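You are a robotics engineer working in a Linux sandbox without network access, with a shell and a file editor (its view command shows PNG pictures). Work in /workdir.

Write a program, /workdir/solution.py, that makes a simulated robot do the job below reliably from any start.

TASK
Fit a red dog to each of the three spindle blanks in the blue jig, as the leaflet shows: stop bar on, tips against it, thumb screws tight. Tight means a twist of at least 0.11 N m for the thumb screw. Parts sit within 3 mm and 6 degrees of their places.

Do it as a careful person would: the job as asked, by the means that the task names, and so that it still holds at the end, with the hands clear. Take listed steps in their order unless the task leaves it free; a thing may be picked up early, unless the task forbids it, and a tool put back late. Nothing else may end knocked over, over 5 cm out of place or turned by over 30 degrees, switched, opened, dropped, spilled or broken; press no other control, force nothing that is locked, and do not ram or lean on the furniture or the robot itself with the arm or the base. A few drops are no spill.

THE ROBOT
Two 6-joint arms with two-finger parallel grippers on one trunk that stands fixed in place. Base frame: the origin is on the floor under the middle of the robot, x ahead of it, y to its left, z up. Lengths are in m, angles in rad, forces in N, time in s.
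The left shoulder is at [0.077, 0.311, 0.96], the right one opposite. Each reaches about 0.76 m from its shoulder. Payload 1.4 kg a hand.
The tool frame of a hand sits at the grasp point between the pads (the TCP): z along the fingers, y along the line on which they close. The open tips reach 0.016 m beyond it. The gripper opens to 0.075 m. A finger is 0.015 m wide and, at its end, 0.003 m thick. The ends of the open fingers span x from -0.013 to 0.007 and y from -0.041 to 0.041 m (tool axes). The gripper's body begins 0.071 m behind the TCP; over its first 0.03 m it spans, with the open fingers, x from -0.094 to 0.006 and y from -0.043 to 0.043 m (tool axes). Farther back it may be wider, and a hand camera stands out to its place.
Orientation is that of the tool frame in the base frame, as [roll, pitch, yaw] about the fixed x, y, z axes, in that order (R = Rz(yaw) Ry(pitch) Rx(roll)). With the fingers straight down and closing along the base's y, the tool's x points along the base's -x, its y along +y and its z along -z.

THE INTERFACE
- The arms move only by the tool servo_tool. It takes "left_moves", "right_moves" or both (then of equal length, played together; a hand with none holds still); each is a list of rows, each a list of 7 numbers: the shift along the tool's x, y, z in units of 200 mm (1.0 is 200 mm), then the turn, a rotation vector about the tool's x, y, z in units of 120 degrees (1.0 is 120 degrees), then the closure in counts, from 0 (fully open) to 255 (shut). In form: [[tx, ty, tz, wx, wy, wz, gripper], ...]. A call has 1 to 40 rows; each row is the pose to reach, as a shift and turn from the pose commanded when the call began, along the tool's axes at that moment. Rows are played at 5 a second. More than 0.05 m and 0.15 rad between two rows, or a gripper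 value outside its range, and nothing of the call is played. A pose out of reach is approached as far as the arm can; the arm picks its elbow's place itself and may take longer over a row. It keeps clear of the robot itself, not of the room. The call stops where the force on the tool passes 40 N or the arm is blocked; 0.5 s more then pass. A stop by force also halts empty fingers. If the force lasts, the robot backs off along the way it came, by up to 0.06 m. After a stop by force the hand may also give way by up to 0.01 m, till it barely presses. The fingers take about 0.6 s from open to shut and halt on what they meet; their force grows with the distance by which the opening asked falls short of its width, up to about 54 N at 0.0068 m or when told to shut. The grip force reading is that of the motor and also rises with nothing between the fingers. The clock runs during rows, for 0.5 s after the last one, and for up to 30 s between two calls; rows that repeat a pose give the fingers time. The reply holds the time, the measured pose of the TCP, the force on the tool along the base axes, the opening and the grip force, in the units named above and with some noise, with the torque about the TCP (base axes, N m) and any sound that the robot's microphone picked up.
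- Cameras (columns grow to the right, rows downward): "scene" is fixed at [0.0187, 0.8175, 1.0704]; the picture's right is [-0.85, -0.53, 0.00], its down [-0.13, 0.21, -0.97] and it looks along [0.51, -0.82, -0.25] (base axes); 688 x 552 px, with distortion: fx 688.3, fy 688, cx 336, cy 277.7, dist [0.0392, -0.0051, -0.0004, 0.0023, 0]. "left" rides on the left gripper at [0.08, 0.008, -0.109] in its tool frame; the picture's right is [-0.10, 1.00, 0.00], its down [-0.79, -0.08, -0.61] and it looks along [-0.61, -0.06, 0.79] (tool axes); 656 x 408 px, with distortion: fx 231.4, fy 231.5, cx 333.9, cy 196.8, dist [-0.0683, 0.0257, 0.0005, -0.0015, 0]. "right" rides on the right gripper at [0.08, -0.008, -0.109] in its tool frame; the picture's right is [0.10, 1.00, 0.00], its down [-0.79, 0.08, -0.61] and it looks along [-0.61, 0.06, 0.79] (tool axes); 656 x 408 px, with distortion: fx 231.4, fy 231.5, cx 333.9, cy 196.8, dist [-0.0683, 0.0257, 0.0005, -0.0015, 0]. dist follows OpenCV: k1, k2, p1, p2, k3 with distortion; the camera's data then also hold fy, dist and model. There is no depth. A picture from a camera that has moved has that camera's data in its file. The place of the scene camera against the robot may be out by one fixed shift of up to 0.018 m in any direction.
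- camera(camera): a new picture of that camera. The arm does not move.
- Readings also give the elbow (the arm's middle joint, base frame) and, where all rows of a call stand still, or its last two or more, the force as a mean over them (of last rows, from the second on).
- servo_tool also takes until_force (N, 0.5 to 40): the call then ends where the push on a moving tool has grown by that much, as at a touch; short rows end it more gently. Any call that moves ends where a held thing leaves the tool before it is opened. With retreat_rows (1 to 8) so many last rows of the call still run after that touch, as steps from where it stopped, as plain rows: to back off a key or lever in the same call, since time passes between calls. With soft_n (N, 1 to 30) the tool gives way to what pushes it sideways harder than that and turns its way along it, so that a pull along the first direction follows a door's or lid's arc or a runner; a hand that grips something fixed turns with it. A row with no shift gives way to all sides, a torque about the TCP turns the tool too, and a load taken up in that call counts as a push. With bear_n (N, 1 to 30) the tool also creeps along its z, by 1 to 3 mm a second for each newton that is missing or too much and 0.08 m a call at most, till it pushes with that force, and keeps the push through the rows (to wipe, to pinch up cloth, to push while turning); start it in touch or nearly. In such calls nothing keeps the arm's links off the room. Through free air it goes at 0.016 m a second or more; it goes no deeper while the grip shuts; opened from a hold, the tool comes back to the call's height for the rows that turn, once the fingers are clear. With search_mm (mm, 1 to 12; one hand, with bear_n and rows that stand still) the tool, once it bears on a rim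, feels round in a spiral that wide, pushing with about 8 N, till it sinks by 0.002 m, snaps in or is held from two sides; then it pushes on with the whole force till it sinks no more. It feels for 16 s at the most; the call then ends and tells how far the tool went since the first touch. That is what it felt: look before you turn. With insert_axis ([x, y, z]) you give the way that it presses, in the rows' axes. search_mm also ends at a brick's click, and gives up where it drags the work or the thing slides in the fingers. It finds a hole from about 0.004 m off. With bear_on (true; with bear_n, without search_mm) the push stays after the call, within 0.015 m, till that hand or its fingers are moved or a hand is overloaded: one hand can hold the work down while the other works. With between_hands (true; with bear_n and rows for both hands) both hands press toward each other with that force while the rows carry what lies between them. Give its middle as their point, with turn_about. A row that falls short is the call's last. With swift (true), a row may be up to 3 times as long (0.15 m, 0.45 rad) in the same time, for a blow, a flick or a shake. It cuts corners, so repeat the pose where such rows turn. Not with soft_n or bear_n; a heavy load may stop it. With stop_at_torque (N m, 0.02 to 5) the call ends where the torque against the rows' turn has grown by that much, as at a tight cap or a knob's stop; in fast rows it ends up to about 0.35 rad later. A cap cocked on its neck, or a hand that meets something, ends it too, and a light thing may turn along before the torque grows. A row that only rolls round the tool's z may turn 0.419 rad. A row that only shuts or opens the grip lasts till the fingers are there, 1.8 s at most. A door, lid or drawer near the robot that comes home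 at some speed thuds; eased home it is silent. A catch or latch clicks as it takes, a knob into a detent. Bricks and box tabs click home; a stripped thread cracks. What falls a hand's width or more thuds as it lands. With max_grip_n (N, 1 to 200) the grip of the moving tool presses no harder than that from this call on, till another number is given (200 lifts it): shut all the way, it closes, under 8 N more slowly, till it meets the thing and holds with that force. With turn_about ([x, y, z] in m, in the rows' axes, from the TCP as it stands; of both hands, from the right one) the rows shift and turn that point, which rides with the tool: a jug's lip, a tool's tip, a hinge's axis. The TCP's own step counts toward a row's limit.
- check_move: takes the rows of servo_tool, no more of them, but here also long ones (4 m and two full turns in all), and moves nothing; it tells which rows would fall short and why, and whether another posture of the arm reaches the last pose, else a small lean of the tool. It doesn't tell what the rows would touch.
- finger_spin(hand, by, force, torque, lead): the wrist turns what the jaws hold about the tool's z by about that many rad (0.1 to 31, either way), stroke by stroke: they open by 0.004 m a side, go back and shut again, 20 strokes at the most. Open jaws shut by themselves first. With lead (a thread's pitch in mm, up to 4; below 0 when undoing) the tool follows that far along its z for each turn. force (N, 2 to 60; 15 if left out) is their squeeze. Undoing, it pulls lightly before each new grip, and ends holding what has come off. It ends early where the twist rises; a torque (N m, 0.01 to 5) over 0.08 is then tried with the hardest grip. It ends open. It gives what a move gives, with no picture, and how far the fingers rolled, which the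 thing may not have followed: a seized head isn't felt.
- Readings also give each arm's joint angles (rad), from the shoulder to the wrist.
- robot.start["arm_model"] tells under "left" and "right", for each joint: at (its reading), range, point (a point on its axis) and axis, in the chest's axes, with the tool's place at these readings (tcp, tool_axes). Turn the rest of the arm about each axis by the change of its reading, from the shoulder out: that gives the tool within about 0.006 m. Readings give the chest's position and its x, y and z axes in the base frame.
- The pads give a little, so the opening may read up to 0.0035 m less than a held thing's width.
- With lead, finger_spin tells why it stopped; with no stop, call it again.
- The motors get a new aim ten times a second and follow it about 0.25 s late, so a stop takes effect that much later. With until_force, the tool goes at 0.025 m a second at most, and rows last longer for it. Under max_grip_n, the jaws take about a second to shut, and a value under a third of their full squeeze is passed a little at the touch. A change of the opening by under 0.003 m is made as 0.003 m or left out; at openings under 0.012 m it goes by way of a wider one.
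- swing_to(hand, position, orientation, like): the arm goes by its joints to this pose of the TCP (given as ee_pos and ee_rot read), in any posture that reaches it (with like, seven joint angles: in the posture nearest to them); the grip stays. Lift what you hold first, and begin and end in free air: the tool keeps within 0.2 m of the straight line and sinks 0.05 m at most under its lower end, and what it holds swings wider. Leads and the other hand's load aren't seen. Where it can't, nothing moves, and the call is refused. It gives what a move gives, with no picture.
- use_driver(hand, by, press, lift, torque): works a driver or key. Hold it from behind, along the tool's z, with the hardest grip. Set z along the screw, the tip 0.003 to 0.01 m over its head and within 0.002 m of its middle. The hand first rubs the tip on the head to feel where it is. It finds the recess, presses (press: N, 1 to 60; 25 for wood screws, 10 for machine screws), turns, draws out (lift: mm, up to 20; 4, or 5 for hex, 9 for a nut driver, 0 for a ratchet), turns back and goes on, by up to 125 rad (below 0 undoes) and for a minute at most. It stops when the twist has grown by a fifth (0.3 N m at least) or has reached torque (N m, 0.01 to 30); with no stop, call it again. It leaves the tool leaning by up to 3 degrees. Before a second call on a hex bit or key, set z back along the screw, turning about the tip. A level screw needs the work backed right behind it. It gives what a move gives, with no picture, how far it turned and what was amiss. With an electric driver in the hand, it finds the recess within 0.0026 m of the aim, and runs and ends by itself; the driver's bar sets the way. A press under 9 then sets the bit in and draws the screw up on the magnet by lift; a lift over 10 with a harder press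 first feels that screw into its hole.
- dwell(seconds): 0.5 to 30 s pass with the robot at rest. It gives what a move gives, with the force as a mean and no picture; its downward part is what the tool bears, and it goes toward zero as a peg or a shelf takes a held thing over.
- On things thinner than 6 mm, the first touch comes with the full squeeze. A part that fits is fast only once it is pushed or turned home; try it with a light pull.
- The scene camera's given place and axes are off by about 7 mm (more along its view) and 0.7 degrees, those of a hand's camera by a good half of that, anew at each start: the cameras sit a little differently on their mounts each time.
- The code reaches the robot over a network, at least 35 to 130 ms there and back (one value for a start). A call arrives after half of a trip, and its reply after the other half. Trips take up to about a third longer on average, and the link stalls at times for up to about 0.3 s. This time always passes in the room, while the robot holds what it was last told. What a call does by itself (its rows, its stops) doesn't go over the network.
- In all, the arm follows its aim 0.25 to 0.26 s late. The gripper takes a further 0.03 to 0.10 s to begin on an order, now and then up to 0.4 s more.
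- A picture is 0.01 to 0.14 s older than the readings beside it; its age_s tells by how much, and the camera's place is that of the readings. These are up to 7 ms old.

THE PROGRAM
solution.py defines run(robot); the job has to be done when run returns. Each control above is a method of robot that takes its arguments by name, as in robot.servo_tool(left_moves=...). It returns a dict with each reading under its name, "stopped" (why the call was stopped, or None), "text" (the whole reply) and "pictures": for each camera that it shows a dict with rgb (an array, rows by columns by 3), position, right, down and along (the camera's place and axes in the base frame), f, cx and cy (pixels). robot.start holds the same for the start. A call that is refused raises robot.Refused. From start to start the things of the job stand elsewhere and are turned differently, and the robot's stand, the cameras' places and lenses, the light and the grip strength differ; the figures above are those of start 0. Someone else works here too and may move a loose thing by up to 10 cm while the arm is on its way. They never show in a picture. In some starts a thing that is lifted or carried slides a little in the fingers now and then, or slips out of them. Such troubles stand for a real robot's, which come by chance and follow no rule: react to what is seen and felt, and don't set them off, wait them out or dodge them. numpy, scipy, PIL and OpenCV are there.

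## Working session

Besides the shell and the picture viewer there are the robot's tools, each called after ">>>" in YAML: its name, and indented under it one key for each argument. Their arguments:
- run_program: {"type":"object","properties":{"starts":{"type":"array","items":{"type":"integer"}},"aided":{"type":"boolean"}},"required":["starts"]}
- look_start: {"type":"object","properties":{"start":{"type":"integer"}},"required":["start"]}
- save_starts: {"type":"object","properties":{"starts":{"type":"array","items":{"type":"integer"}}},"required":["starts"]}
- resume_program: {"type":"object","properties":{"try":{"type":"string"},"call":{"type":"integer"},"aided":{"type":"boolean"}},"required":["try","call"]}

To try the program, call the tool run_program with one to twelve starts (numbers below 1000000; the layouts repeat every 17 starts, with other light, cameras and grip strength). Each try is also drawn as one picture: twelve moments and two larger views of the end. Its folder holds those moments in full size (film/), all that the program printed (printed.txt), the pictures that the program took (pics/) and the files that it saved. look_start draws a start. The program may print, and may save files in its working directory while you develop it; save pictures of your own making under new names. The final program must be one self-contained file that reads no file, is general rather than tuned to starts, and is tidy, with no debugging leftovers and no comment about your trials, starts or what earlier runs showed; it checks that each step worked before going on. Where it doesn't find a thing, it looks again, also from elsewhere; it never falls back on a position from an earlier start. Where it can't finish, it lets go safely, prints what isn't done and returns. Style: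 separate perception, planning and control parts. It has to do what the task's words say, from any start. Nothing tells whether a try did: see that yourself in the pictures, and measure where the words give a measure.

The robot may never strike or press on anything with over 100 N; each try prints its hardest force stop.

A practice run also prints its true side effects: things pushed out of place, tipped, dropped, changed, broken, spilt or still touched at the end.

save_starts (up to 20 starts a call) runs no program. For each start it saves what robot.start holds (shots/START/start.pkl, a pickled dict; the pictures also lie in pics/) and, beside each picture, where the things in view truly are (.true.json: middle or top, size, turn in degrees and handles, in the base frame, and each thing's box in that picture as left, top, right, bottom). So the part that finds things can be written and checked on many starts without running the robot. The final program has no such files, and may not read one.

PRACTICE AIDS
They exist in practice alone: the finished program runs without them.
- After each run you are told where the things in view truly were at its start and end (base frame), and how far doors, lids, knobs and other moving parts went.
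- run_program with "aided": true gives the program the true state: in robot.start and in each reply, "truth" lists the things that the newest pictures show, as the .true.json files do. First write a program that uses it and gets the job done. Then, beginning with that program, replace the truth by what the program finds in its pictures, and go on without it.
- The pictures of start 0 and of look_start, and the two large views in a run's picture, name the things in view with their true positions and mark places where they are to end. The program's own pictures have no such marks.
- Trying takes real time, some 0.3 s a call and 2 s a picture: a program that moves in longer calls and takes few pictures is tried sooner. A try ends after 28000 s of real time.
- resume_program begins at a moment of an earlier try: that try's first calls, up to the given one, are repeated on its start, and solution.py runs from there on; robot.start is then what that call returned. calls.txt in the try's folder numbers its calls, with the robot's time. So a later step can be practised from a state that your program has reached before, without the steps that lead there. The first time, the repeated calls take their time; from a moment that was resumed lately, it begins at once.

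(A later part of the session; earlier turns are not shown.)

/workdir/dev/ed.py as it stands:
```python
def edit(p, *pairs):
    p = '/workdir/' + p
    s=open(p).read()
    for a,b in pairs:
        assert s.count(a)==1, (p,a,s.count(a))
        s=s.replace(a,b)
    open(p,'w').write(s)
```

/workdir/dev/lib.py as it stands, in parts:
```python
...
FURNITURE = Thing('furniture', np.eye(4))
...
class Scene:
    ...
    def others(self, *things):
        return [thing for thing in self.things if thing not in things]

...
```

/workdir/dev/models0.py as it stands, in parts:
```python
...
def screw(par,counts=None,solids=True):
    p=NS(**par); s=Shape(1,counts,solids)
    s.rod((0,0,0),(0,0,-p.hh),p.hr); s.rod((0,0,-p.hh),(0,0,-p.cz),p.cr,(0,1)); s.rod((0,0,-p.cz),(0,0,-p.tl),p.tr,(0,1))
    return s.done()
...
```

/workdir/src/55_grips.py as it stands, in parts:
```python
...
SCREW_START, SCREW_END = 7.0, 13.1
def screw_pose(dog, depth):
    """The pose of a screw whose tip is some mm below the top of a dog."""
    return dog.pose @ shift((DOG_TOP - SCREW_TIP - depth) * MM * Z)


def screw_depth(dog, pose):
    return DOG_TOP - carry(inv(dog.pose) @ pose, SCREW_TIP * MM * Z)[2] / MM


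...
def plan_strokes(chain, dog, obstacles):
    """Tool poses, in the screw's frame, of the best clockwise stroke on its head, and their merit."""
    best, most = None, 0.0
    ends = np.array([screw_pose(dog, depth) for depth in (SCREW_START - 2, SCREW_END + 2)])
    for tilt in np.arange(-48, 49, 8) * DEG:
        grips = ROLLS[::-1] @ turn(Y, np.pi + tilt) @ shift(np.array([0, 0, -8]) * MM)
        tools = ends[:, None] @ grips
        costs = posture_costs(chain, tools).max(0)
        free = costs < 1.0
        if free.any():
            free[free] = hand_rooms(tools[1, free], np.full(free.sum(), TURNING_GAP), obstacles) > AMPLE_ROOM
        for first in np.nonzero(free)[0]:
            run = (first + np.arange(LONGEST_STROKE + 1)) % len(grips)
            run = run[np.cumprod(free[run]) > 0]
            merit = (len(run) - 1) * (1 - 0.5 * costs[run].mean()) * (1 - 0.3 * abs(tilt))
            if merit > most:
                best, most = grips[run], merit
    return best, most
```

```bash
cd /workdir && cat src/60_control.py src/70_cell.py src/75_handling.py
```

```text
# ======================================================================================
# Control
# ======================================================================================

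BACKLASH = np.array([2.0, 1.2, 0.6, 0.4, 1.0, 0.5]) / 1000
JOINT_LAG = np.array([2.0, 12.5, 7.0, 6.5, 5.5, 3.7]) / 1000 + BACKLASH
JOINT_STIFFNESS = np.array([80, 80, 80, 10, 10, 10])
ROW_LIMIT = 40
WEIGHTS = {'bar': 1.3, 'dog': 0.6, 'blank': 0.65, 'screw': 0.35}


class Link:
    """The robot and its newest readings."""

    def __init__(self, robot):
        self.robot, self.reply = robot, robot.start

    def order(self, control, **arguments):
        try:
            self.reply = getattr(self.robot, control)(**arguments)
        except self.robot.Refused as refusal:
            raise Setback('the robot refused: %s' % refusal) from None


class Arm:
    """Moves one arm along true joint angles, making up for its offsets and its friction."""

    def __init__(self, link, side):
        self.link, self.side = link, side
        mount = inv(read_pose(link.reply, side)) @ picture_pose(link.reply['pictures'][side])
        self.calibration = Calibration(side, mount)
        self.ideal = self.calibration.ideal
        self.senses = np.zeros(6)
        self.aim, self.opening = self.readings, WIDE_OPEN
        self.trim = np.eye(4)
        self.load = None

    def reading(self, name):
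        return np.asarray(self.link.reply[self.side + '_' + name], float)

    @property
    def chain(self):
        return self.calibration.chain.moved(self.trim)

    @property
    def readings(self):
        """The motors' angles less the backlash, in the senses in which they last turned."""
        return self.ideal.joints(read_pose(self.link.reply, self.side)) - BACKLASH * self.senses

    @property
    def joints(self):
        readings = self.readings
        return readings + self.calibration.errors(readings)

    @property
    def pose(self):
        return self.chain.tool(self.joints)

    @property
    def gap(self):
        return float(self.reading('finger_gap'))

    @property
    def is_empty(self):
        return self.gap < 1.5 * MM

    def held(self):
        """The load, where it is now."""
        return self.load.at(self.pose @ self.load.pose)

    def things(self):
        return arm_things(self.chain, self.joints, self.gap)

    def readings_at(self, joints):
        return joints - self.calibration.errors(joints - self.calibration.offsets)

    def trim_by(self, shot):
        """Takes a registered picture's word for where the hand is."""
        joints = shot.readings + self.calibration.errors(shot.readings)
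        self.trim = shot.pose @ inv(self.calibration.chain.tool(joints) @ self.calibration.finger_mount)

    def resume_control(self):
        """Aims the arm at where it is, so that its aim is known again."""
        pose = read_pose(self.link.reply, self.side)
        self.aim = self.ideal.joints(pose)
        self.link.order('swing_to', hand=self.side, position=pose[:3, 3].tolist(),
                        orientation=Rotation.from_matrix(pose[:3, :3]).as_euler('xyz').tolist())

    def play(self, aims, openings=None, **options):
        """Sends joint aims, one to a row; tells whether all were played without a stop."""
        steps, last = [], self.aim
        for aim, opening in zip(aims, np.broadcast_to(openings if openings is not None
                                                      else self.opening, len(aims))):
            steps += [(joints, opening) for joints in resample(self.ideal, [last, aim], 0.046, 0.138)[1:]]
            last = aim
        for first in range(0, len(steps), ROW_LIMIT):
            back, rows = inv(self.ideal.tool(self.aim)), []
            for self.aim, self.opening in steps[first:first + ROW_LIMIT]:
                step = back @ self.ideal.tool(self.aim)
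                spin = Rotation.from_matrix(step[:3, :3]).as_rotvec() / (120 * DEG)
                rows.append([*(step[:3, 3] / 0.2).tolist(), *spin.tolist(),
                             round(255 * (1 - float(self.opening) / WIDE_OPEN))])
            self.link.order('servo_tool', **{self.side + '_moves': rows}, **options)
            if self.link.reply['stopped'] or 'out of reach' in self.link.reply['text']:
                self.resume_control()
                return False
        return True

    def force_lead(self, joints, force=0.0, lever=np.zeros(3)):
        """How far the aim must lead the soft joints to bear the load and push at a lever's end."""
        force = np.ones(3) * force
        wrench = np.concatenate([np.cross(lever, force), force], -1)
        wrench[..., 5] += WEIGHTS[self.load.kind] if self.load else 0.0
        return (self.chain.jacobian(joints) @ wrench[..., None])[..., 0] / JOINT_STIFFNESS

    def leading(self, path, force):
        """Aims that lead the joints along a path, which begins where they are, against friction."""
        wanted = self.readings_at(path)
        pushes = self.force_lead(path, force)
        lead, anchor, aims = np.clip(self.aim - wanted[0] - pushes[0], -JOINT_LAG, JOINT_LAG), wanted[0], []
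        for joints, push in zip(wanted[1:], pushes[1:]):
            moving = np.abs(joints - anchor) > 0.0005
            self.senses = np.where(moving, np.sign(joints - anchor), self.senses)
            lead = np.where(moving, self.senses * JOINT_LAG, lead)
            anchor = np.where(moving, joints, anchor)
            aims.append(anchor + lead + push)
        return aims

    def obey(self, aims, **options):
        if not self.play(aims, **options):
            raise Setback('the %s arm was stopped' % self.side)
        if self.load and self.is_empty:
            raise Setback('the %s has slipped out of the hand' % self.load.kind)

    def follow(self, *legs, stride=0.035, force=0.0):
        """Goes through lists of joint waypoints, and comes to rest after each."""
        path = [self.joints]
        for waypoints in legs:
            path += [*resample(self.chain, [path[-1], *waypoints], stride, min(12 * stride, 0.12))[1:]]
            path += path[-1:]
        self.obey(self.leading(np.array(path), force))

    def joints_for(self, poses):
        joints = self.chain.joints(poses)
        if joint_room(np.atleast_2d(joints)).min() < -0.1:
            raise Setback('out of the %s arm\'s reach' % self.side)
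        return joints

    def glide(self, *poses, stride=0.006, force=0.0):
        """Goes from tool pose to tool pose in straight lines, pushing with a force."""
        self.follow(*(self.joints_for(straight(start, end)[1:])
                      for start, end in zip((self.pose, *poses), poses)), stride=stride, force=force)

    def relax(self):
        """Stops pushing."""
        self.play([self.readings + self.force_lead(self.joints)] * 2)

    def push(self, forces, point):
        """Pushes from where the hand is with each of some forces in turn, at a point."""
        bearing = self.force_lead(self.joints)
        leads = self.force_lead(self.joints, np.array(forces), point - self.pose[:3, 3]) - bearing
        aims = self.readings + bearing + leads + JOINT_LAG * np.tanh(leads / JOINT_LAG)
        self.senses = np.where(np.abs(leads[-1]) > JOINT_LAG, np.sign(leads[-1]), self.senses)
        self.obey(aims)

    def picture(self, bystanders=()):
        picture = self.link.robot.camera(camera=self.side)['pictures'][self.side]
        readings = self.ideal.joints(picture_pose(picture) @ inv(self.calibration.given_mount))
        shot = Shot(picture, self.side, readings - BACKLASH * self.senses, self.gap, list(bystanders))
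        self.calibration.place(shot)
        shot.pose = self.trim @ shot.pose
        return shot

    def set_opening(self, opening, force=None):
        rows = 3 + int(abs(opening - self.gap) / 0.025)
        self.play([self.aim] * rows, opening, **({'max_grip_n': force} if force else {}))
# ======================================================================================
# The work cell: both arms among the things
# ======================================================================================

def patch(middle, half=0.08, height=0.05):
    """Points spread over a square above the table."""
    return grid(*[np.linspace(-half, half, 5)] * 2, [TABLE_TOP + height]) + np.r_[middle[:2], 0]


class Cell:
    """Moves the arms clear of everything, and keeps the scene up to date with their cameras."""

    def __init__(self, robot):
        link = Link(robot)
        self.arms = [Arm(link, side) for side in SIDES]
        self.scene = Scene()
        self.unseen = [Thing('unknown', np.eye(4))]

    def other(self, arm):
        return self.arms[arm is self.arms[0]]

    def mover(self, arm, extra=()):
        other = self.other(arm)
        shunned = other.things() + list(extra) + ([other.held()] if other.load else [])
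        return Mover(arm.chain, arm.gap, self.scene.things + self.unseen + [FURNITURE], shunned, arm.load)

    def travel(self, arm, joints):
        route = self.mover(arm).route(arm.joints, joints)
        arm.follow(route[1:])

    def park(self, arm):
        arm.trim = np.eye(4)
        if np.abs(arm.joints - rest_joints(arm.chain)).max() > 0.15:
            self.travel(arm, rest_joints(arm.chain))

    def shoot(self, arm):
        return arm.picture(self.other(arm).things())

    def point_camera(self, arm, probes, reach, eyes=(), keep_off=()):
        """Turns a camera on some points, from a side unlike those of some other eyes."""
        arm.trim = np.eye(4)
        for joints in viewpoints(self.mover(arm, keep_off), arm.calibration.mount, arm.joints,
                                 probes, reach, eyes):
            try:
                route = self.mover(arm).route(arm.joints, joints)
            except Setback:
                continue
            arm.follow(route[1:])
            arm.play([arm.aim])
            return
        raise Setback('no viewpoint for the %s camera' % arm.side)

    def look(self, arm, probes, reach, earlier=()):
        self.point_camera(arm, probes, reach, [shot.eye for shot in earlier])
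        return self.shoot(arm)

    def wanted(self):
        held = [arm.load.kind for arm in self.arms if arm.load]
        return {name: kind.count - held.count(name) for name, kind in PARTS.items()}

    def take_in(self, arm, shot):
        """Looks for the fittings not yet found, and calibrates the cameras on those in view."""
        own = arm.calibration
        own.place(shot)
        for names in (('jig',), BOARDS):
            if names == ('jig',) or len(own.sightings) > 2:
                self.scene.find_fittings(names, shot)
            for fitting in self.scene.all(*names):
                sighting = self.scene.sight(shot, fitting, 0.012 if len(own.sightings) > 3 else 0.06)
                if sighting:
                    own.sightings.append(sighting)
                    calibrate([each.calibration for each in self.arms])
                    own.place(shot)

    def survey_with(self, arm):
        """Calibrates one arm and its camera while it looks over its side of the table."""
        side, shots = np.array([1, arm.chain.sign]), []

        def look_at(middle, half, reach, earlier=()):
            shots.append(self.look(arm, patch(middle, half), reach, earlier))
            return shots[-1]

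        for opening, spot in ((0.02, (0.5, 0.1)), (0.045, (0.55, 0.0)), (WIDE_OPEN, (0.5, 0.25))):
            arm.set_opening(opening)
            look_at(spot * side, 0.08, (0.3, 0.4), shots)
        arm.calibration.fit_mount(shots)
        for shot in list(shots):
            self.take_in(arm, shot)
        for spot in ((0.5, -0.15), (0.45, 0.0), (0.62, 0.15), (0.4, 0.3)):
            if not self.scene.one('jig'):
                self.take_in(arm, look_at(spot * side, 0.08, (0.25, 0.4), shots))
        if not self.scene.one('jig'):
            raise Setback('the jig was not found')
        for _ in range(3):
            self.take_in(arm, look_at(self.scene.one('jig').middle, 0.06, (0.2, 0.3), shots[3:]))
        for spot in ((0.62, 0.25), (0.42, 0.38), (0.36, 0.12)):
            self.take_in(arm, look_at(spot * side, 0.08, (0.22, 0.35)))
        for spot in ((0.5, 0.2), (0.5, 0.35), (0.55, 0.1), (0.4, 0.25)):
            if not self.scene.one(BOARDS[arm.side == 'right']):
                self.take_in(arm, look_at(spot * side, 0.08, (0.22, 0.35), shots[6:]))
        self.park(arm)
        return shots

    def survey(self):
        for arm in self.arms:
            arm.resume_control()
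        shots = [shot for arm in self.arms for shot in self.survey_with(arm)]
        for shot in shots:
            self.arms[SIDES.index(shot.side)].calibration.place(shot)
        self.scene.find_leaflet(shots)
        self.scene.update(shots, self.wanted())
        self.scene.things.sort(key=lambda thing: thing.middle[2])
        if self.scene.one('leaflet'):
            self.unseen = []
# ======================================================================================
# Handling: taking parts up, carrying them and setting them down
# ======================================================================================

INSPECTED = stiffness(1.5 * DEG, 1.2 * MM)
HELD = stiffness(2 * DEG, 2 * MM)
IN_JAWS = stiffness(np.array([3, 12, 3]) * DEG, np.array([2.5, 0.6, 2.5]) * MM)
LIFT = {'bar': 0.035, 'dog': 0.05, 'blank': 0.03, 'screw': 0.035}
HARDEST_GRIP = 200
SEARCH_SPOTS = grid((0.3, 0.46, 0.62), np.arange(-0.45, 0.46, 0.18))


def probes_on(part):
    points = part.shape.points
    return carry(part.pose, points[::len(points) // 40])


class Handler(Cell):
    """Moves parts about the cell."""

    def __init__(self, robot):
        super().__init__(robot)
        self.last_seen = np.array([0.45, 0.2])
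        self.random = np.random.default_rng(0)

    def look_twice(self, probes, reach):
        """Two pictures of some points, from different sides, by the nearer arm."""
        arm = min(self.arms, key=lambda arm: norm(arm.chain.base[:3, 3] - probes.mean(0)))
        self.park(self.other(arm))
        arm.set_opening(0.06)
        first = self.look(arm, probes, reach)
        return [first, self.look(arm, probes, reach, [first])]

    def search(self, kind):
        """Looks over the table, outward from where a part was last seen, until none is missing."""
        spots = SEARCH_SPOTS + self.random.uniform(-0.03, 0.03, SEARCH_SPOTS.shape)
        for spot in [self.last_seen, *spots[np.argsort(norm(spots - self.last_seen, axis=1))]]:
            if len(self.scene.all(kind)) >= PARTS[kind].count:
                return
            self.scene.note('search', kind, spot)
            with contextlib.suppress(Setback):
                self.scene.update(self.look_twice(patch(spot, 0.07, 0.02), (0.18, 0.3)), self.wanted())

    def inspect(self, part):
        """Looks closely at a loose part; gives it as it lies now."""
        self.last_seen, kind = part.middle[:2], part.kind
        shots = self.look_twice(probes_on(part), (0.13, 0.25))
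        self.scene.register(shots)
        self.scene.things.remove(part)
        part = self.scene.adopt(kind, [part.pose] + self.scene.part_guesses(kind, part.pose[:3, 3], shots),
                                shots)
        self.scene.update(shots, self.wanted())
        if part not in self.scene.things:
            raise Setback('the %s is not where it was' % kind)
        return part

    def take(self, arm, part, transfer):
        """Grips a part, steering by the hand's camera, and lifts it."""
        self.park(self.other(arm))
        approach, up = inv(part.pose) @ transfer.tool, way_out(transfer.tool)
        arm.trim = np.eye(4)
        self.travel(arm, arm.joints_for(shift(HOVER * up) @ transfer.tool))
        arm.set_opening(transfer.opening)
        for height in (0.4 * HOVER, 0):
            shot = self.shoot(arm)
            self.scene.locate(shot)
            if not self.scene.track([shot], part, INSPECTED):
                raise Setback('the %s is not where it was' % part.kind)
            arm.trim_by(shot)
            arm.glide(shift(height * up) @ part.pose @ approach)
        self.scene.note('approach', twist_between(part.pose @ approach, arm.pose))
        arm.set_opening(0, HARDEST_GRIP)
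        self.scene.note('gap', arm.gap, transfer.width)
        if not -3.5 * MM < arm.gap - transfer.width < 2.5 * MM:
            arm.set_opening(max(transfer.opening, arm.gap + SIDE_ROOM))
            raise Setback('the jaws did not meet the %s as planned' % part.kind)
        self.scene.things.remove(part)
        arm.load = part.at(inv(transfer.grip))
        self.lift(arm)

    def lift(self, arm):
        """Lifts the load clear and sees how it is held; a blank is first drawn out of its dog."""
        part = arm.held()
        for dog in self.scene.all('dog') if part.kind == 'blank' else ():
            *aside, along = carry(inv(part.pose), dog.pose[:3, 3])
            draw = along + (BLANK_LENGTH / 2 + 12) * MM
            if norm(aside) < 5 * MM and 0 < draw < 0.04:
                arm.glide(shift(draw * part.pose[:3, 2]) @ arm.pose, stride=0.003)
        arm.glide(shift(LIFT[part.kind] * Z) @ arm.pose)
        self.check_hold(arm)

    def check_hold(self, arm):
        """Sees how the load lies in the jaws."""
        shot = self.shoot(arm)
        shot.pose, shot.bystanders = arm.calibration.finger_mount, []
        near = np.arange(-6, 7, 1.5) * MM
        turns = turn(Y, np.arange(-24, 25, 6) * DEG)
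        guesses = try_poses([shot], arm.load.kind, turns @ arm.load.pose, grid(near, [0], near), [], 1)
        fits = [align([shot], [arm.load.at(pose)], [IN_JAWS], shot_weights=[FIXED])
                for pose in [arm.load.pose] + best_few(guesses, 3, 0.003, 8 * DEG)]
        fit = max(fits, key=lambda fit: fit.match[0] * fit.support[0] / (fit.support[0] + 20))
        self.scene.note('hold', [(f.match[0].round(2), f.support[0]) for f in fits], twist_between(arm.load.pose, fit.poses[1]))
        arm.load.pose = fit.poses[1]

    def way_in(self, arm, place):
        """The poses along which the arm can bring its load to a place, if it can."""
        hold = Grips(inv(arm.load.pose)[None], np.array([arm.gap]), np.zeros(1))
        return Deliveries(arm.chain, place, hold, self.scene.things + [FURNITURE], True).best(0)[0]

    def bring(self, arm, way):
        """Carries the load to the start of its way in."""
        self.park(self.other(arm))
        arm.trim = np.eye(4)
        self.travel(arm, arm.joints_for(way[0] @ inv(arm.load.pose)))

    def watch(self, arm, way):
        """Has the other camera watch the load on its way in, if it can."""
        helper, tools = self.other(arm), way @ inv(arm.load.pose)
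        keep_off = [thing for tool in (tools[-1], shift(HOVER * Z) @ tools[0])
                    for thing in arm_things(arm.chain, arm.chain.joints(tool), arm.gap)]
        helper.set_opening(0.06)
        with contextlib.suppress(Setback):
            self.point_camera(helper, probes_on(arm.load.at(way[1])), (0.12, 0.36),
                              [(tools[1] @ arm.calibration.mount)[:3, 3]], keep_off)

    def both_shots(self, arm):
        """Pictures of both cameras, the arm's own first, placed by the jig."""
        shots = [self.shoot(arm), self.shoot(self.other(arm))]
        for shot in shots:
            self.scene.locate(shot, [arm.held()] if arm.load else [])
        return shots

    def observe(self, arm, pressing=False):
        """Measures the load against the jig; unless the hand is bent by pressing, steers by that."""
        shots, trim = self.both_shots(arm), arm.trim
        arm.trim_by(shots[0])
        shots[1].bystanders, part = arm.things(), arm.held()
        slipped = arm.pose @ turn(Y, np.arange(-20, 21, 4) * DEG) @ arm.load.pose
        if not self.scene.track(shots, part, HELD, slipped):
            raise Setback('the %s is not in the hand as expected' % part.kind)
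        if pressing:
            arm.trim = trim
        else:
            arm.load.pose = inv(arm.pose) @ part.pose
        return part.pose

    def move_load(self, arm, *poses, stride=0.004, force=0.0):
        arm.glide(*(pose @ inv(arm.load.pose) for pose in poses), stride=stride, force=force)

    def let_go(self, arm):
        """Opens the jaws a little and draws them off the part; gives the part."""
        part = arm.held()
        self.scene.things.append(part)
        self.last_seen, arm.load = part.middle[:2], None
        arm.set_opening(arm.gap + SIDE_ROOM + MM)
        arm.glide(shift(HOVER * way_out(arm.pose)) @ arm.pose)
        return part

    def set_aside(self, arm, places=()):
        """Lays the load on the table, at the first of some places that the hold allows or anyhow."""
        anyhow = upright_releases(arm.chain, arm.load, self.scene.things)
        for place in itertools.chain(places, anyhow):
            way = self.way_in(arm, place)
            if way is not None:
                self.bring(arm, way)
                self.move_load(arm, way[-1], force=-Z)
                arm.relax()
                self.let_go(arm)
                return
        raise Setback('the %s cannot be laid down' % arm.load.kind)

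    def withdraw(self, arm):
        """Gets a hand out from among the things, and takes stock of what it holds."""
        arm.resume_control()
        if arm.load and arm.is_empty:
            self.last_seen, arm.load = arm.pose[:2, 3], None
        if arm.gap < 0.03 and not arm.load and arm.reading('grip_force') > 5:
            arm.set_opening(arm.gap + SIDE_ROOM)
        for _ in range(3):
            if distances(carry(arm.pose, self.mover(arm).points), self.scene.things + [FURNITURE],
                         HOVER).min() > 0.015:
                break
            if arm.load:
                self.lift(arm)
            else:
                arm.glide(shift(HOVER * way_out(arm.pose)) @ arm.pose)
        if arm.load:
            self.check_hold(arm)
```

```bash
cd /workdir && cat src/80_fitting.py src/90_job.py dev/x_all.py dev/hooks.py build.py
```

```text
# ======================================================================================
# Fitting: the parts into the jig
# ======================================================================================

LEAN = 7 * DEG
DOG_TIP = -DOG_TAIL * MM * Z
IN_THREAD = stiffness(1 * DEG, np.array([0.4, 0.4, 2]) * MM)
LIGHT_GRIP, FIRM_GRIP = 8, 27
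SEATED_TWIST, TIGHT_TWIST = 0.06, 0.16


def raised(pose, height):
    return shift(height * MM * Z) @ pose


class Fitter(Handler):
    """Seats held parts. Each seat method begins at the start of a way in, with the other camera
    on it, and ends ready to let go."""

    def seat_bar(self, arm, way):
        """Lowers the bar over the chamfered pins."""
        entry, bias = raised(way[-1], PIN_TOP - PIN_BLOCK_TOP), np.zeros(3)
        for _ in range(5):
            self.move_load(arm, raised(entry, 18), shift(bias) @ raised(entry, 10))
            self.observe(arm)
            self.move_load(arm, shift(bias) @ raised(entry, -6), stride=0.003)
            miss = self.observe(arm, pressing=True)[:3, 3] - entry[:3, 3]
            self.scene.note('bar miss', miss * 1e3)
            if miss[2] < -3.5 * MM:
                self.move_load(arm, raised(way[-1], -1), force=-2 * Z)
                arm.relax()
                return
            bias[:2] -= 0.5 * miss[:2]
        raise Setback('the bar does not go on the pins')

    def feel_in(self, arm, entry, tip, directions, short, snug):
        """Lands a tip leaning, short of a hole, and drags it on until its low edge has dropped in.

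        entry is the part's pose with the tip in the hole's mouth.
        """
        mouth = carry(entry, tip)
        for direction in directions:
            leaning = shift(-short * direction) @ swivel(entry, mouth, LEAN * np.cross(Z, direction))
            self.move_load(arm, raised(leaning, 20), raised(leaning, 11))
            self.observe(arm)
            self.move_load(arm, raised(leaning, -1.5), stride=0.003)
            arm.push([drag * direction - 2 * Z for drag in (0, 1, 1.5, 2, 2.5, 3, 3.5, 3.5)],
                     carry(arm.held().pose, tip))
            miss = carry(self.observe(arm, pressing=True), tip) - mouth
            self.scene.note('tip miss', miss * 1e3, direction, list(arm.joints.round(2)))
            if miss[2] < -0.8 * MM and norm(miss[:2]) < snug:
                return
            arm.relax()
        raise Setback('the %s does not find its hole' % arm.load.kind)

    def seat_dog(self, arm, way):
        entry = raised(way[-1], SLOT_TOP - BORE_HEIGHT + DOG_TAIL)
        corners = unit(grid((-1, 1), (-1, 1), [0])) @ self.scene.one('jig').pose[:3, :3].T
        inward = sorted(corners, key=lambda corner: corner @ (entry - arm.chain.base)[:3, 3])
        self.feel_in(arm, entry, DOG_TIP, inward[:2] * 2, 3 * MM, 1.6 * MM)
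        self.move_load(arm, raised(entry, -5), raised(way[-1], -1), stride=0.003, force=-2.5 * Z)
        self.scene.note('dog down', twist_between(way[-1], arm.held().pose), arm.reading('force'))
        arm.relax()

    def seat_blank(self, arm, way):
        """Lays the blank in its notches and slides it through the dog up to the bar."""
        laid, ahead = way[-2], -way[-1][:3, 2]
        self.move_load(arm, raised(laid, 20), raised(laid, 11))
        self.observe(arm)
        self.move_load(arm, raised(laid, -1), stride=0.003, force=-Z)
        self.move_load(arm, way[-1], stride=0.002, force=2 * ahead - 2 * Z)
        for push in (3, 5, 7):
            arm.push([push * ahead - Z] * 3, arm.pose[:3, 3])
            miss = twist_between(way[-1], self.observe(arm, pressing=True))
            self.scene.note('slid', miss, arm.reading('force'))
            if miss[3:] @ ahead > -1.2 * MM:
                arm.push([1.5 * ahead] * 2, arm.pose[:3, 3])
                return
        raise Setback('the blank does not slide up to the bar')

    def seat_screw(self, arm, way):
        """Stands the screw in the mouth of the threaded hole."""
        entry = raised(way[-1], SCREW_START)
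        inward = unit((arm.chain.base - entry)[:3, 3] * [1, 1, 0])
        directions = turn(Z, np.array([0, 0, 40, -40, 0]) * DEG)[:, :3, :3] @ inward
        self.feel_in(arm, entry, SCREW_TIP * MM * Z, directions, 1.5 * MM, 1.2 * MM)
        self.move_load(arm, raised(entry, -3), way[-1], stride=0.003, force=-2.5 * Z)
        arm.relax()

    def gauge(self, arm, screw, dog):
        """How deep a screw stands in its dog, in mm; the hand steers by the same picture."""
        shot = self.shoot(arm)
        self.scene.locate(shot)
        arm.trim_by(shot)
        if not self.scene.track([shot], screw, IN_THREAD):
            raise Setback('the screw is not seen in its dog')
        depth = screw_depth(dog, screw.pose)
        screw.pose = screw_pose(dog, depth)
        return depth

    def stroke(self, arm, path, grip, limit=np.inf):
        """Turns a screw along a path, or until two readings of the twist pass a limit, and goes
        back open. Gives the twist."""
        arm.set_opening(0, grip)
        twists, done = [], 1
        for leg in np.array_split(path[1:], max(len(path) // 4, 2) if limit < np.inf else 1):
            arm.follow(leg, force=-1.5 * Z)
            twists, done = twists[-1:] + [arm.reading('moment')[2]], done + len(leg)
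            if len(twists) == 2 and min(twists) > limit:
                break
        self.scene.note('stroke', grip, done, arm.gap, twists, arm.reading('force'))
        arm.relax()
        arm.set_opening(TURNING_GAP)
        arm.follow(path[:done][::-1])
        return min(twists)

    def tighten(self, screw, dog):
        """Runs a screw in with a light grip, which slips at the seat, and tightens it with a firm one."""
        obstacles = self.scene.others(screw) + [FURNITURE]
        arm, grips, merit = max(((arm, *plan_strokes(arm.calibration.chain, dog, obstacles))
                                 for arm in self.arms), key=lambda plan: plan[2])
        self.scene.note('strokes', arm.side, merit, len(grips))
        if not merit:
            raise Setback('there is no way to turn the screw')
        self.park(self.other(arm))
        arm.set_opening(TURNING_GAP)
        arm.trim = np.eye(4)
        self.travel(arm, arm.joints_for(raised(screw.pose @ grips[0], 28)))
        for height in (12, 0):
            depth = self.gauge(arm, screw, dog)
            arm.glide(raised(screw.pose @ grips[0], height))
        depths, twists, firm = [depth], [0.0], False
        for _ in range(45):
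            path, running = arm.joints_for(screw.pose @ grips), np.median(twists)
            if firm:
                twist = self.stroke(arm, path, FIRM_GRIP, running + TIGHT_TWIST)
            else:
                twist = self.stroke(arm, path, LIGHT_GRIP)
                twists.append(twist)
            depths.append(self.gauge(arm, screw, dog))
            self.scene.note('depth', depths[-1])
            near_seat = depths[-1] > SCREW_END - 1.5
            if firm and near_seat and twist > running + TIGHT_TWIST:
                arm.glide(shift(HOVER * way_out(arm.pose)) @ arm.pose)
                return
            stalled = len(depths) > 3 and depths[-1] < depths[-4] + 0.3
            firm = stalled or (near_seat and (firm or twist > running + SEATED_TWIST))
        raise Setback('the screw does not come tight')
# ======================================================================================
# The job
# ======================================================================================

ATTEMPTS = 9


class Job(Fitter):
    """Works through the steps of the leaflet, and starts a step over after a setback."""

    def __init__(self, robot):
        super().__init__(robot)
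        self.done, self.setbacks = 0, 0
        self.seated = {}

    def lying_in(self, place):
        return [part for part in self.scene.loose(place.kind)
                if norm((part.pose - place.pose)[:3, 3]) < 0.025]

    def choose(self, place):
        """The part that was last seen or handled; another one after many setbacks."""
        self.search(place.kind)
        parts = self.lying_in(place) or self.scene.loose(place.kind)
        if not parts:
            raise Setback('no %s was found' % place.kind)
        return parts[-1 - self.setbacks // 3 % len(parts)]

    def staging(self, arm, place, planned):
        """Places at which to lay the load down for a better grip, a planned one first."""
        yield from planned
        chains, obstacles = [each.calibration.chain for each in self.arms], self.scene.things + [FURNITURE]
        deliveries = [Deliveries(chain, place, GRIPS[place.kind], obstacles) for chain in chains]
        for _, aside in staging_places(chains, arm.held(), deliveries, obstacles):
            yield aside

    def fetch(self, place):
        """Gets a part into a hand that can bring it to a place; gives the arm and its way in."""
        for _ in range(4):
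            arm, planned = next((arm for arm in self.arms if arm.load), None), []
            if arm is None:
                part = self.inspect(self.choose(place))
                k, transfer = plan_transfer([each.calibration.chain for each in self.arms], part, place,
                                            self.scene.others(part) + [FURNITURE])
                arm, planned = self.arms[k], [] if transfer.place is place else [transfer.place]
                self.scene.note('plan', arm.side, transfer.cost, transfer.place is place, pstr(transfer.grip), list(arm.chain.joints(transfer.tool).round(2)))
                self.take(arm, part, transfer)
            way = self.way_in(arm, place)
            if way is not None:
                return arm, way
            self.scene.note('aside')
            self.set_aside(arm, self.staging(arm, place, planned))
        raise Setback('no fitting grip on the %s was found' % place.kind)

    def fit(self, kind, slot=None):
        """Fetches a part and seats it."""
        jig = self.scene.one('jig')
        place, seat = {'bar': lambda: (bar_place(jig), self.seat_bar),
                       'dog': lambda: (dog_place(jig, slot), self.seat_dog),
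                       'blank': lambda: (blank_place(jig, slot), self.seat_blank),
                       'screw': lambda: (screw_place(self.seated['dog', slot]), self.seat_screw)}[kind]()
        part = next(map(self.inspect, self.lying_in(place)), None)
        if not (part and place.holds(part)):
            arm, way = self.fetch(place)
            self.bring(arm, way)
            self.watch(arm, way)
            seat(arm, way)
            part = self.let_go(arm)
            seen = self.scene.track(self.both_shots(arm), part, HELD, [place.home(part.pose)])
            self.scene.note('confirm', kind, seen, twist_between(place.home(part.pose), part.pose))
            if not (seen and place.holds(part)):
                raise Setback('the %s is not seated' % kind)
        part.pose, part.seated = place.home(part.pose), True
        self.seated[kind, slot] = part

    def fasten(self, slot):
        self.tighten(self.seated['screw', slot], self.seated['dog', slot])

    def steps(self):
        """The name of each step, its method and that method's arguments."""
        slots = list(zip(('far', 'middle', 'near'), SLOT_X))
        steps = [('finding the things', self.survey), ('stop bar', self.fit, 'bar')]
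        for kind in ('dog', 'blank'):
            steps += [('%s %s' % (name, kind), self.fit, kind, slot) for name, slot in slots]
        for name, slot in slots:
            steps += [(name + ' thumb screw', self.fit, 'screw', slot),
                      ('tightening the %s thumb screw' % name, self.fasten, slot)]
        return steps

    def recover(self):
        for arm in self.arms:
            with contextlib.suppress(Setback):
                self.withdraw(arm)

    def work(self):
        """Does the steps in their order; gives the names of those that are not done."""
        steps = self.steps()
        while self.done < len(steps) and self.setbacks < ATTEMPTS:
            name, method, *arguments = steps[self.done]
            try:
                method(*arguments)
                self.done, self.setbacks = self.done + 1, 0
                checkpoint(self, name.replace(' ', '_'))
            except Setback as setback:
                print('%s: %s' % (name, setback))
                self.setbacks += 1
                checkpoint(self, 'setback')
                self.recover()
        return [name for name, *_ in steps[self.done:]]

    def stand_back(self):
        """Lays down whatever is still held and takes both hands clear."""
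        for arm in sorted(self.arms, key=lambda arm: arm.load is None) * 2:
            try:
                if arm.load:
                    self.set_aside(arm)
                self.park(arm)
            except Setback:
                self.recover()


def run(robot):
    job = Job(robot)
    undone = job.work()
    job.stand_back()
    print('Not done: ' + ', '.join(undone) if undone else 'All three dogs are fitted and tight.')
def run(robot):
    tap, job = begin(robot, Job); QUIET.update(('locate', 'track'))
    try:
        if 'RECOVER' in globals() or job.setbacks: job.recover()
        undone = job.work(); job.stand_back(); checkpoint(job, 'end')
    except Exception: traceback.print_exc(file=sys.stdout); checkpoint(job, 'fail'); undone = ['crash']
    print('\n' * 3 + 'SUMMARY', 'not done: %s' % undone[:1] if undone else 'all done', 'clock', tap.clock, 'cpu %.0f' % time.process_time())
# ---------------- dev hooks ----------------
import pickle, time, sys, os, traceback
np.set_printoptions(precision=2, suppress=True, linewidth=170)
def _getstate(s):
    d = {**s.__dict__, 'cache': {}}
    if 'pic' in d: d['rgb'] = None; d['covered'] = np.packbits(d['covered'])
    return d
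PICS = {}
def _setstate(s, d):
    s.__dict__.update(d)
    if d['rgb'] is None:
        import glob
        folder, k = s.pic
        if folder not in PICS: PICS[folder] = sorted((f for f in glob.glob(folder + '/pics/*.png') if not os.path.basename(f).startswith('000')), key=lambda f: int(os.path.basename(f).split('_')[0]))
        s.rgb = cv2.imread(PICS[folder][k])[..., ::-1].copy(); s.covered = np.unpackbits(s.covered).reshape(s.rgb.shape[:2]) > 0
Shot.__getstate__ = _getstate; Shot.__setstate__ = _setstate
class Tap:
    """logs calls"""
    def __init__(s, robot):
        s._r = robot; s.shots = []; s.start = robot.start; s.Refused = robot.Refused; s.n = 0; s.log = []; s.truth = robot.start.get('truth'); s.t0 = time.time(); s.clock = robot.start.get('clock', 0)
    def __getattr__(s, name):
        if name.startswith('_'): raise AttributeError(name)
        f = getattr(s._r, name)
        def g(**kw):
            try: r = f(**kw)
            except s.Refused as e:
                print('REFUSED', name, e); raise
            s.n += 1; s.clock = r.get('clock', s.clock)
            if r.get('truth'): s.truth = r['truth']
            odd = [l for l in r.get('text', '').split('\n') if l.strip() and name != 'camera' and not l.startswith(('left_', 'right_', 'clock', 'chest')) and 'joints allow a turn' not in l]
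            if odd or r.get('stopped'): print('   [#%d %s: %s]' % (s.n, name, ' | '.join(odd)[:300] or r['stopped']))
            s.log.append((s.n, name, kw, {k: v for k, v in r.items() if k not in ('pictures', 'text')}))
            return r
        return g
import copyreg
class _P(pickle.Pickler):
    def persistent_id(s, o):
        if isinstance(o, Tap): return 'robot'
class _U(pickle.Unpickler):
    robot = None
    def persistent_load(s, pid): return s.robot
    def find_class(s, m, n): return globals()[n] if n in globals() and not m.startswith(('numpy', 'scipy', 'builtins')) else super().find_class(m, n)
import types
_mod = sys.modules.setdefault('job_state', types.ModuleType('job_state'))
for _c in [v for v in list(globals().values()) if isinstance(v, type) and v.__module__ == globals().get('__name__', 'builtins')]:
    try: _c.__module__ = 'job_state'; setattr(_mod, _c.__name__, _c)
    except Exception: pass
def dump(o, f):
    with open(f, 'wb') as h: _P(h).dump(o)
def undump(f, robot=None):
    with open(f, 'rb') as h:
        u = _U(h); u.robot = robot; return u.load()
def pstr(T):
    return '%s rpy %s' % ((T[:3, 3] * 1000).round(1), np.degrees(Rotation.from_matrix(T[:3, :3]).as_euler('xyz')).round(1))
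def tstr(t): return 'rot %s mm %s' % (np.degrees(t[:3]).round(2), (t[3:] * 1000).round(2))
def draw(shot, things, k=2, box=None, gamma=.8, dots=True):
    from PIL import Image, ImageDraw
    box = box or (0, 0, shot.rgb.shape[1], shot.rgb.shape[0])
    im = Image.fromarray((255 * (shot.rgb / 255.) ** gamma).astype('uint8')).crop(box); im = im.resize((int(im.width * k), int(im.height * k)), Image.BICUBIC); d = ImageDraw.Draw(im)
    for t in things:
        if hasattr(t.shape, 'points') and dots:
            for u in (outline(shot, shot.pose, t, [o for o in things if o is not t] + shot.bystanders)[1] - box[:2] + .5) * k - .5:
                d.ellipse([u[0] - .6, u[1] - .6, u[0] + .6, u[1] + .6], fill=(255, 0, 255))
    return im
def tile(ims, out, cols=2):
    from PIL import Image
    w = max(i.width for i in ims); h = max(i.height for i in ims); W = Image.new('RGB', (w * cols, h * ((len(ims) + cols - 1) // cols)))
    for i, im in enumerate(ims): W.paste(im, ((i % cols) * w, (i // cols) * h))
    W.save(out)
def around(shot, p, half=60):
    u = shot.pixels(np.asarray(p)); x = int(np.clip(u[0], half, 656 - half)); y = int(np.clip(u[1], half, 408 - half)); return (x - half, y - half, x + half, y + half)

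RESUME = '/workdir/dev/resume.txt'
def begin(robot, make):
    """dev: wraps the robot, loads a checkpoint when resuming"""
    tap = Tap(robot); global TAP; TAP = tap
    if robot.start.get('clock', 0) > 1:
        f = open(RESUME).read().strip(); job = undump(f, tap); job.__class__ = make; job.arms[0].link.reply = robot.start; tap.n = int(f.split('ck_')[1].split('.')[0].split('_')[0]); print('resumed', f, 'clock', tap.clock)
    else: job = make(tap)
    return tap, job
def checkpoint(job, tag=''):
    dump(job, 'ck_%d_%s.pkl' % (TAP.n, tag)); print('checkpoint', TAP.n, tag, 'clock', TAP.clock, 'cpu %.0f' % time.process_time(), flush=True)
_shoot = Cell.shoot
def _tapped(s, arm):
    sh = _shoot(s, arm); sh.truth = TAP.truth; sh.n = TAP.n; sh.pic = (os.getcwd(), len(TAP.shots)); TAP.shots.append(None); return sh
Cell.shoot = _tapped

def _fmt(x):
    if isinstance(x, np.ndarray) and x.shape == (6,) and np.abs(x[3:]).max() < 0.2: return tstr(x)
    if isinstance(x, (float, np.floating)): return '%.4g' % x
    if isinstance(x, (list, tuple)): return '(' + ' '.join(_fmt(y) for y in x) + ')'
    return str(x)
QUIET = {'sight', 'fitting', 'leaflet'}
def _note(s, *a):
    if a[0] not in QUIET and 'TAP' in globals(): print('#%d' % TAP.n, *[_fmt(x) for x in a], flush=True)
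Scene.note = _note
_track = Scene.track
def _tracked(s, shots, part, *a, **k):
    if 'TAP' in globals(): dump((s, shots, part, a, k), 'tr_%03d.pkl' % TAP.n)
    ok = _track(s, shots, part, *a, **k)
    if 'TAP' in globals() and DRAW:
        tile([draw(sh, s.others(part) + [part], 3, around(sh, part.middle, 90)) for sh in shots], 'tr_%03d.jpg' % TAP.n, len(shots))
    return ok
DRAW = True
Scene.track = _tracked
def injig(cell, pose):
    return inv(cell.scene.one('jig').pose) @ pose

def _dumping(cls, name):
    f = getattr(cls, name)
    def g(s, *a, **k):
        if 'TAP' in globals(): dump((s, a, k), '%s_%03d_%d.pkl' % (name, TAP.n, next(_COUNT)))
        return f(s, *a, **k)
    setattr(cls, name, g)
_COUNT = itertools.count()
for _n in DUMPED if 'DUMPED' in globals() else ('adopt',): _dumping(Scene, _n)

_follow = Arm.follow
def _followed(s, *legs, **k):
    q0 = s.joints
    _follow(s, *legs, **k)
    if 'TAP' in globals():
        end = np.array(legs[-1][-1]); prev = np.array(legs[-2][-1]) if len(legs) > 1 else np.array(legs[-1][-2]) if len(legs[-1]) > 1 and k.get('stride', 1) > .02 else q0
        with open('moves.txt', 'a') as f: print(TAP.n, int(s.side == 'right'), k.get('stride', .035), norm(k.get('force', 0)), WEIGHTS[s.load.kind] if s.load else 0, *end, *(s.joints - end), *(end - prev), *s.senses, *twist_between(s.chain.tool(end), s.pose)[3:], file=f)
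Arm.follow = _followed
"""dev: concatenates src/*.py; `build.py NAME` appends dev/NAME.py and the dev hooks"""
import glob, sys, os
os.chdir('/workdir')
def source():
    return '\n\n\n'.join(open(f).read().strip('\n') for f in sorted(glob.glob('src/[0-9]*.py')))+'\n'
if __name__=='__main__':
    text=source(); open('dev/lib.py','w').write(text)
    if len(sys.argv)>1:
        if sys.argv[1]!='final':
            text+='\n\n'+open('dev/hooks.py').read()+'\n\n'+open('dev/%s.py'%sys.argv[1]).read()
        open('solution.py','w').write(text)
    print(len(text.splitlines()),'lines')
```

```bash
cd /workdir && cat dev/ed.py dev/dv.py dev/t2.py dev/t15.py dev/x_kick.py | head -150; ls runs/030_start5 | grep ck_; ls runs/030_start0 | grep ck_; tail -30 runs/030_start5/printed.txt
```

```text
def edit(p, *pairs):
    p = '/workdir/' + p
    s=open(p).read()
    for a,b in pairs:
        assert s.count(a)==1, (p,a,s.count(a))
        s=s.replace(a,b)
    open(p,'w').write(s)
import subprocess, os; os.environ.get("NOBUILD") or subprocess.run(["python3","/workdir/build.py"],stdout=subprocess.DEVNULL)
exec(compile(open('/workdir/dev/lib.py').read(),'/workdir/dev/lib.py','exec'))
exec(compile(open('/workdir/dev/hooks.py').read(),'/workdir/dev/hooks.py','exec'))
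exec(compile(open('/workdir/dev/off.py').read(),'/workdir/dev/off.py','exec'))
import numpy as np,sys,glob
np.set_printoptions(precision=1,suppress=True,linewidth=200)
for f in sys.argv[1:]:
    D=np.loadtxt(f+'/moves.txt'); n,side,stride,force,w=D[:,:5].T; q=D[:,5:11]; e=D[:,11:17]; mv=D[:,17:23]; sg=D[:,23:29]; c=D[:,29:32]
    for k in range(len(D)):
        if force[k]==0 and stride[k]<.02: print(int(n[k]),int(side[k]),stride[k],w[k],'q3 %.1f'%q[k,2],'move',mv[k]*1e3,'over',e[k]*sg[k]*1e3,'xyz',c[k]*1e3)
    for s in (0,1):
        m=(side==s)&(force==0)&(stride>.02)
        if m.any(): print('fast',s,m.sum(),np.mean((e*sg)[m],0)*1e3,np.std((e*sg)[m],0)*1e3)
import numpy as np,sys,glob
np.set_printoptions(precision=1,suppress=True,linewidth=200)
for f in sys.argv[1:]:
    D=np.loadtxt(f+'/moves.txt'); n,side,stride,force,w=D[:,:5].T; e=D[:,11:17]; mv=D[:,17:23]; sg=D[:,23:29]
    print(f)
    for name,m in (('fast',(force==0)&(stride>.02)),('slow',(force==0)&(stride<.02))):
      for lo,hi in ((0,8),(8,25),(25,70),(70,9999)):
        out=[]
        for j in range(6):
            k=m&(np.abs(mv[:,j])*1e3>=lo)&(np.abs(mv[:,j])*1e3<hi); o=(e*sg)[k,j]*1e3
            out.append('%5.1f±%4.1f(%2d)'%(np.median(o),1.48*np.median(np.abs(o-np.median(o))),len(o)) if len(o)>2 else ' '*14)
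        print(name,'%4d'%lo,*out)
def run(robot):
    tap, cell = begin(robot, Handler)
    try:
        arm = cell.arms[0]; place = bar_place(cell.scene.one('jig')); way = cell.way_in(arm, place)
        cell.move_load(arm, way[0]); L = []
        def rec(tag, target=None):
            L.append((tag, arm.aim.copy(), arm.readings, arm.reading('force'), arm.reading('joint angles'), None, tap.clock))
        def swing(aim):
            arm.aim = aim; pose = arm.ideal.tool(arm.aim)
            arm.link.reply = tap.swing_to(hand='left', position=pose[:3, 3].tolist(), orientation=Rotation.from_matrix(pose[:3, :3]).as_euler('xyz').tolist())
        base = arm.readings; e = np.eye(6)[4]
        arm.play([base] * 3); rec('base')
        for k in range(8): arm.play([base + 1e-4 * e * (k % 2)] * 3); rec('tiny')
        for k in range(8): arm.play([base + 4e-3 * e * (k % 2)] * 3); rec('small')
        for k in range(10): swing(base + 0.028 * e * (k % 2)); rec('swing')
        for k in range(6): arm.play([base + 0.028 * e * (k % 2)] * 10); rec('long')
        T = arm.pose; cell.other(arm); cell.park(cell.other(arm))
        arm.slide(nudge(T, np.r_[0, -25 * DEG, 0, 0, 0, 0.06]), 0.02); base = arm.readings; print(base)
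        for k in range(12): arm.play([base + 0.028 * e * (k % 2)] * 2); rec('bent')
        pickle.dump(L, open('ctl.pkl', 'wb'))
    except Exception: traceback.print_exc(file=sys.stdout)
ck_130_far_dog.pkl
ck_164_middle_dog.pkl
ck_198_near_dog.pkl
ck_233_setback.pkl
ck_244_far_blank.pkl
ck_273_setback.pkl
ck_304_setback.pkl
ck_339_setback.pkl
ck_349_middle_blank.pkl
ck_383_near_blank.pkl
ck_425_far_thumb_screw.pkl
ck_427_setback.pkl
ck_431_setback.pkl
ck_434_setback.pkl
ck_437_setback.pkl
ck_440_setback.pkl
ck_443_setback.pkl
ck_446_setback.pkl
ck_449_setback.pkl
ck_452_setback.pkl
ck_455_end.pkl
ck_64_finding_the_things.pkl
ck_96_stop_bar.pkl
ck_102_stop_bar.pkl
ck_136_far_dog.pkl
ck_170_middle_dog.pkl
ck_204_near_dog.pkl
ck_238_far_blank.pkl
ck_272_middle_blank.pkl
ck_307_setback.pkl
ck_328_setback.pkl
ck_337_setback.pkl
ck_346_setback.pkl
ck_355_setback.pkl
ck_364_setback.pkl
ck_373_setback.pkl
ck_382_setback.pkl
ck_391_setback.pkl
ck_394_end.pkl
ck_64_finding_the_things.pkl
checkpoint 427 setback clock 881.1 cpu 252
#430 strokes left 12.56 20
tightening the far thumb screw: out of the left arm's reach
checkpoint 431 setback clock 885.9 cpu 252
#433 strokes left 12.56 20
tightening the far thumb screw: out of the left arm's reach
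checkpoint 434 setback clock 888.7 cpu 252
#436 strokes left 12.56 20
tightening the far thumb screw: out of the left arm's reach
checkpoint 437 setback clock 891.5 cpu 252
#439 strokes left 12.56 20
tightening the far thumb screw: out of the left arm's reach
checkpoint 440 setback clock 894.3 cpu 252
#442 strokes left 12.56 20
tightening the far thumb screw: out of the left arm's reach
checkpoint 443 setback clock 897.1 cpu 252
#445 strokes left 12.56 20
tightening the far thumb screw: out of the left arm's reach
checkpoint 446 setback clock 899.9 cpu 252
#448 strokes left 12.56 20
tightening the far thumb screw: out of the left arm's reach
checkpoint 449 setback clock 902.7 cpu 252
#451 strokes left 12.56 20
tightening the far thumb screw: out of the left arm's reach
checkpoint 452 setback clock 905.5 cpu 252
checkpoint 455 end clock 911.8 cpu 252



SUMMARY not done: ['tightening the far thumb screw'] clock 911.8 cpu 252
```

```bash
cd /workdir && cat > /tmp/e.py <<'EOF'
exec(open('/workdir/dev/ed.py').read())
edit('src/80_fitting.py',
("""        obstacles = self.scene.others(screw) + [FURNITURE]
        arm, grips""", """        screw.pose = screw_pose(dog, screw_depth(dog, screw.pose))
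        obstacles = self.scene.others(screw) + [FURNITURE]
        arm, grips"""))
edit('src/55_grips.py',
("for depth in (SCREW_START - 2, SCREW_END + 2)])", "for depth in (SCREW_START - 15, SCREW_END + 2)])"))
EOF
python3 /tmp/e.py && python3 build.py x_all && echo /workdir/runs/030_start5/ck_425_far_thumb_screw.pkl > dev/resume.txt
```

```text
2681 lines
```

>>> resume_program:
  try: "030_start5"
  call: 425

```text
start 5: the program ran to its end; ended at 2030 s after 556 calls; force stops 0; side effects: none; picture: runs/031_start5/film.png
truly, at the start (base frame, m): stop bar middle [0.603, 0.409, 0.761], turned 136.0 degrees; carrier dog middle [0.504, 0.426, 0.784], turned -84.0 degrees; spindle blank middle [0.491, -0.168, 0.77], turned 168.0 degrees; carrier dog middle [0.51, 0.366, 0.784], turned -84.0 degrees; spindle blank middle [0.541, -0.165, 0.77], turned 94.0 degrees; carrier dog middle [0.516, 0.306, 0.784], turned -84.0 degrees; spindle blank middle [0.591, -0.161, 0.77], turned 21.0 degrees; thumb screw middle [0.324, 0.468, 0.751], turned 157.0 degrees; thumb screw middle [0.403, 0.38, 0.753], turned -124.0 degrees; thumb screw middle [0.485, 0.204, 0.751], turned -44.0 degrees; dog board middle [0.51, 0.366, 0.763], turned -84.0 degrees; blank board middle [0.541, -0.165, 0.755], turned -86.0 degrees
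truly, at the end (base frame, m): stop bar middle [0.54, 0.164, 0.795], turned 90.0 degrees; carrier dog middle [0.595, 0.138, 0.785], turned -93.0 degrees; spindle blank middle [0.54, 0.084, 0.798], turned 0.0 degrees; carrier dog middle [0.485, 0.138, 0.785], turned -93.0 degrees; spindle blank middle [0.595, 0.085, 0.798], turned -180.0 degrees; carrier dog middle [0.54, 0.138, 0.785], turned -93.0 degrees; spindle blank middle [0.485, 0.086, 0.798], turned 0.0 degrees; thumb screw middle [0.54, 0.138, 0.82], turned -160.0 degrees; thumb screw middle [0.595, 0.138, 0.82], turned 99.0 degrees; thumb screw middle [0.485, 0.138, 0.82], turned 88.0 degrees; dog board middle [0.51, 0.366, 0.763], turned -84.0 degrees
screw 0.6207 302 [357.8 106.  753. ] rpy [   2.4   70.2 -135. ]
#787 plan left 0.4116 True [-3.8  0.   5.9] rpy [180.  36. 180.] (0.97 0.79 1.98 0.46 2.14 -1.4)
#793 approach rot [ 0.31  0.2  -0.01] mm [-0.74 -1.07  1.07]
#794 gap 0.0206 0.0218
#796 hold ((0.68 102) (0.72 103) (0.9 101) (0.69 103)) rot [ 1.84  0.53 -1.49] mm [ 0.37 -0.35  0.78]
#807 tip miss [-1.34  0.99 -4.53] [-0.93  0.38  0.  ] (0.23 0.72 1.46 0.85 0.91 -1.58)
#815 tip miss [-1.61  1.06 -2.58] [-0.93  0.38  0.  ] (0.23 0.71 1.48 0.83 0.91 -1.58)
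#823 tip miss [-1.23  0.61 -3.66] [-0.95 -0.31  0.  ] (0.27 0.72 1.43 0.86 0.98 -1.55)
#831 tip miss [-1.29  2.19 -5.03] [-0.47  0.88  0.  ] (0.2 0.79 1.37 0.94 0.84 -1.61)
#839 tip miss [-1.24  1.25 -4.72] [-0.93  0.38  0.  ] (0.21 0.74 1.46 0.85 0.85 -1.61)
near thumb screw: the screw does not find its hole
checkpoint 840 setback clock 1723.1 cpu 85
#843 hold ((0.79 115) (0.8 115) (0.88 112) (0.59 117)) rot [-0.23 -0.24  0.24] mm [ 5.05 -0.03 -4.7 ]
#844 hold ((0.88 111) (0.88 115) (0.88 114) (0.88 114)) rot [ 0.07 -0.21 -0.05] mm [-1.61 -0.14  2.31]
#857 tip miss [ 0.46 -0.94 -5.9 ] [-0.93  0.38  0.  ] (0.22 0.75 1.43 0.87 0.87 -1.58)
#863 confirm screw True rot [ 1.38 -0.11 -0.  ] mm [-0.45 -0.64 -0.06]
checkpoint 863 near_thumb_screw clock 1760.2 cpu 93
#863 strokes left 22.39 25
#872 stroke 8 25 0.0213 (0.03) [ 1.3  0.2 -0.2]
#876 depth 7.853
#878 stroke 8 25 0.0213 (0.05) [0.8 0.  0.7]
#882 depth 8.176
#884 stroke 8 25 0.0213 (0.01) [0.8 0.3 0.6]
#888 depth 8.629
#890 stroke 8 25 0.0213 (0.06) [ 1.5 -0.8  0.7]
#894 depth 9
#896 stroke 8 25 0.0213 (0.03) [ 0.8 -0.2  1.1]
#900 depth 9.467
#902 stroke 8 25 0.0213 (0.06) [ 0.6 -0.3  0. ]
#906 depth 9.761
#908 stroke 8 25 0.0213 (0.03) [ 1.4 -0.2  1.4]
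#912 depth 10.14
#914 stroke 8 25 0.0213 (-0.01) [ 1.3  0.1 -0.6]
#918 depth 10.56
#920 stroke 8 25 0.0213 (0.04) [ 2.2 -0.3  0.2]
#924 depth 11
#926 stroke 8 25 0.0213 (0.03) [ 1.1 -0.5  1. ]
#930 depth 13.62
#932 stroke 8 25 0.0213 (0.01) [ 2.2 -1.6  2.5]
#936 depth 11.9
#938 stroke 8 25 0.0213 (0.02) [ 1.9 -0.7  1. ]
#942 depth 12.25
#944 stroke 8 25 0.0213 (0.03) [-0.3  1.   1.7]
#948 depth 12.55
#955 stroke 27 25 0.021 (0.03 0.03) [1.3 0.3 1. ]
#959 depth 12.8
#966 stroke 27 25 0.021 (0.04 0.05) [1.8 0.  0.3]
#970 depth 13.3
#975 stroke 27 17 0.021 (0.22 0.21) [-0.4 -0.5 -0.5]
#979 depth 13.47
checkpoint 980 tightening_the_near_thumb_screw clock 2026.8 cpu 100
checkpoint 981 end clock 2030.3 cpu 100



SUMMARY all done clock 2030.3 cpu 100
```

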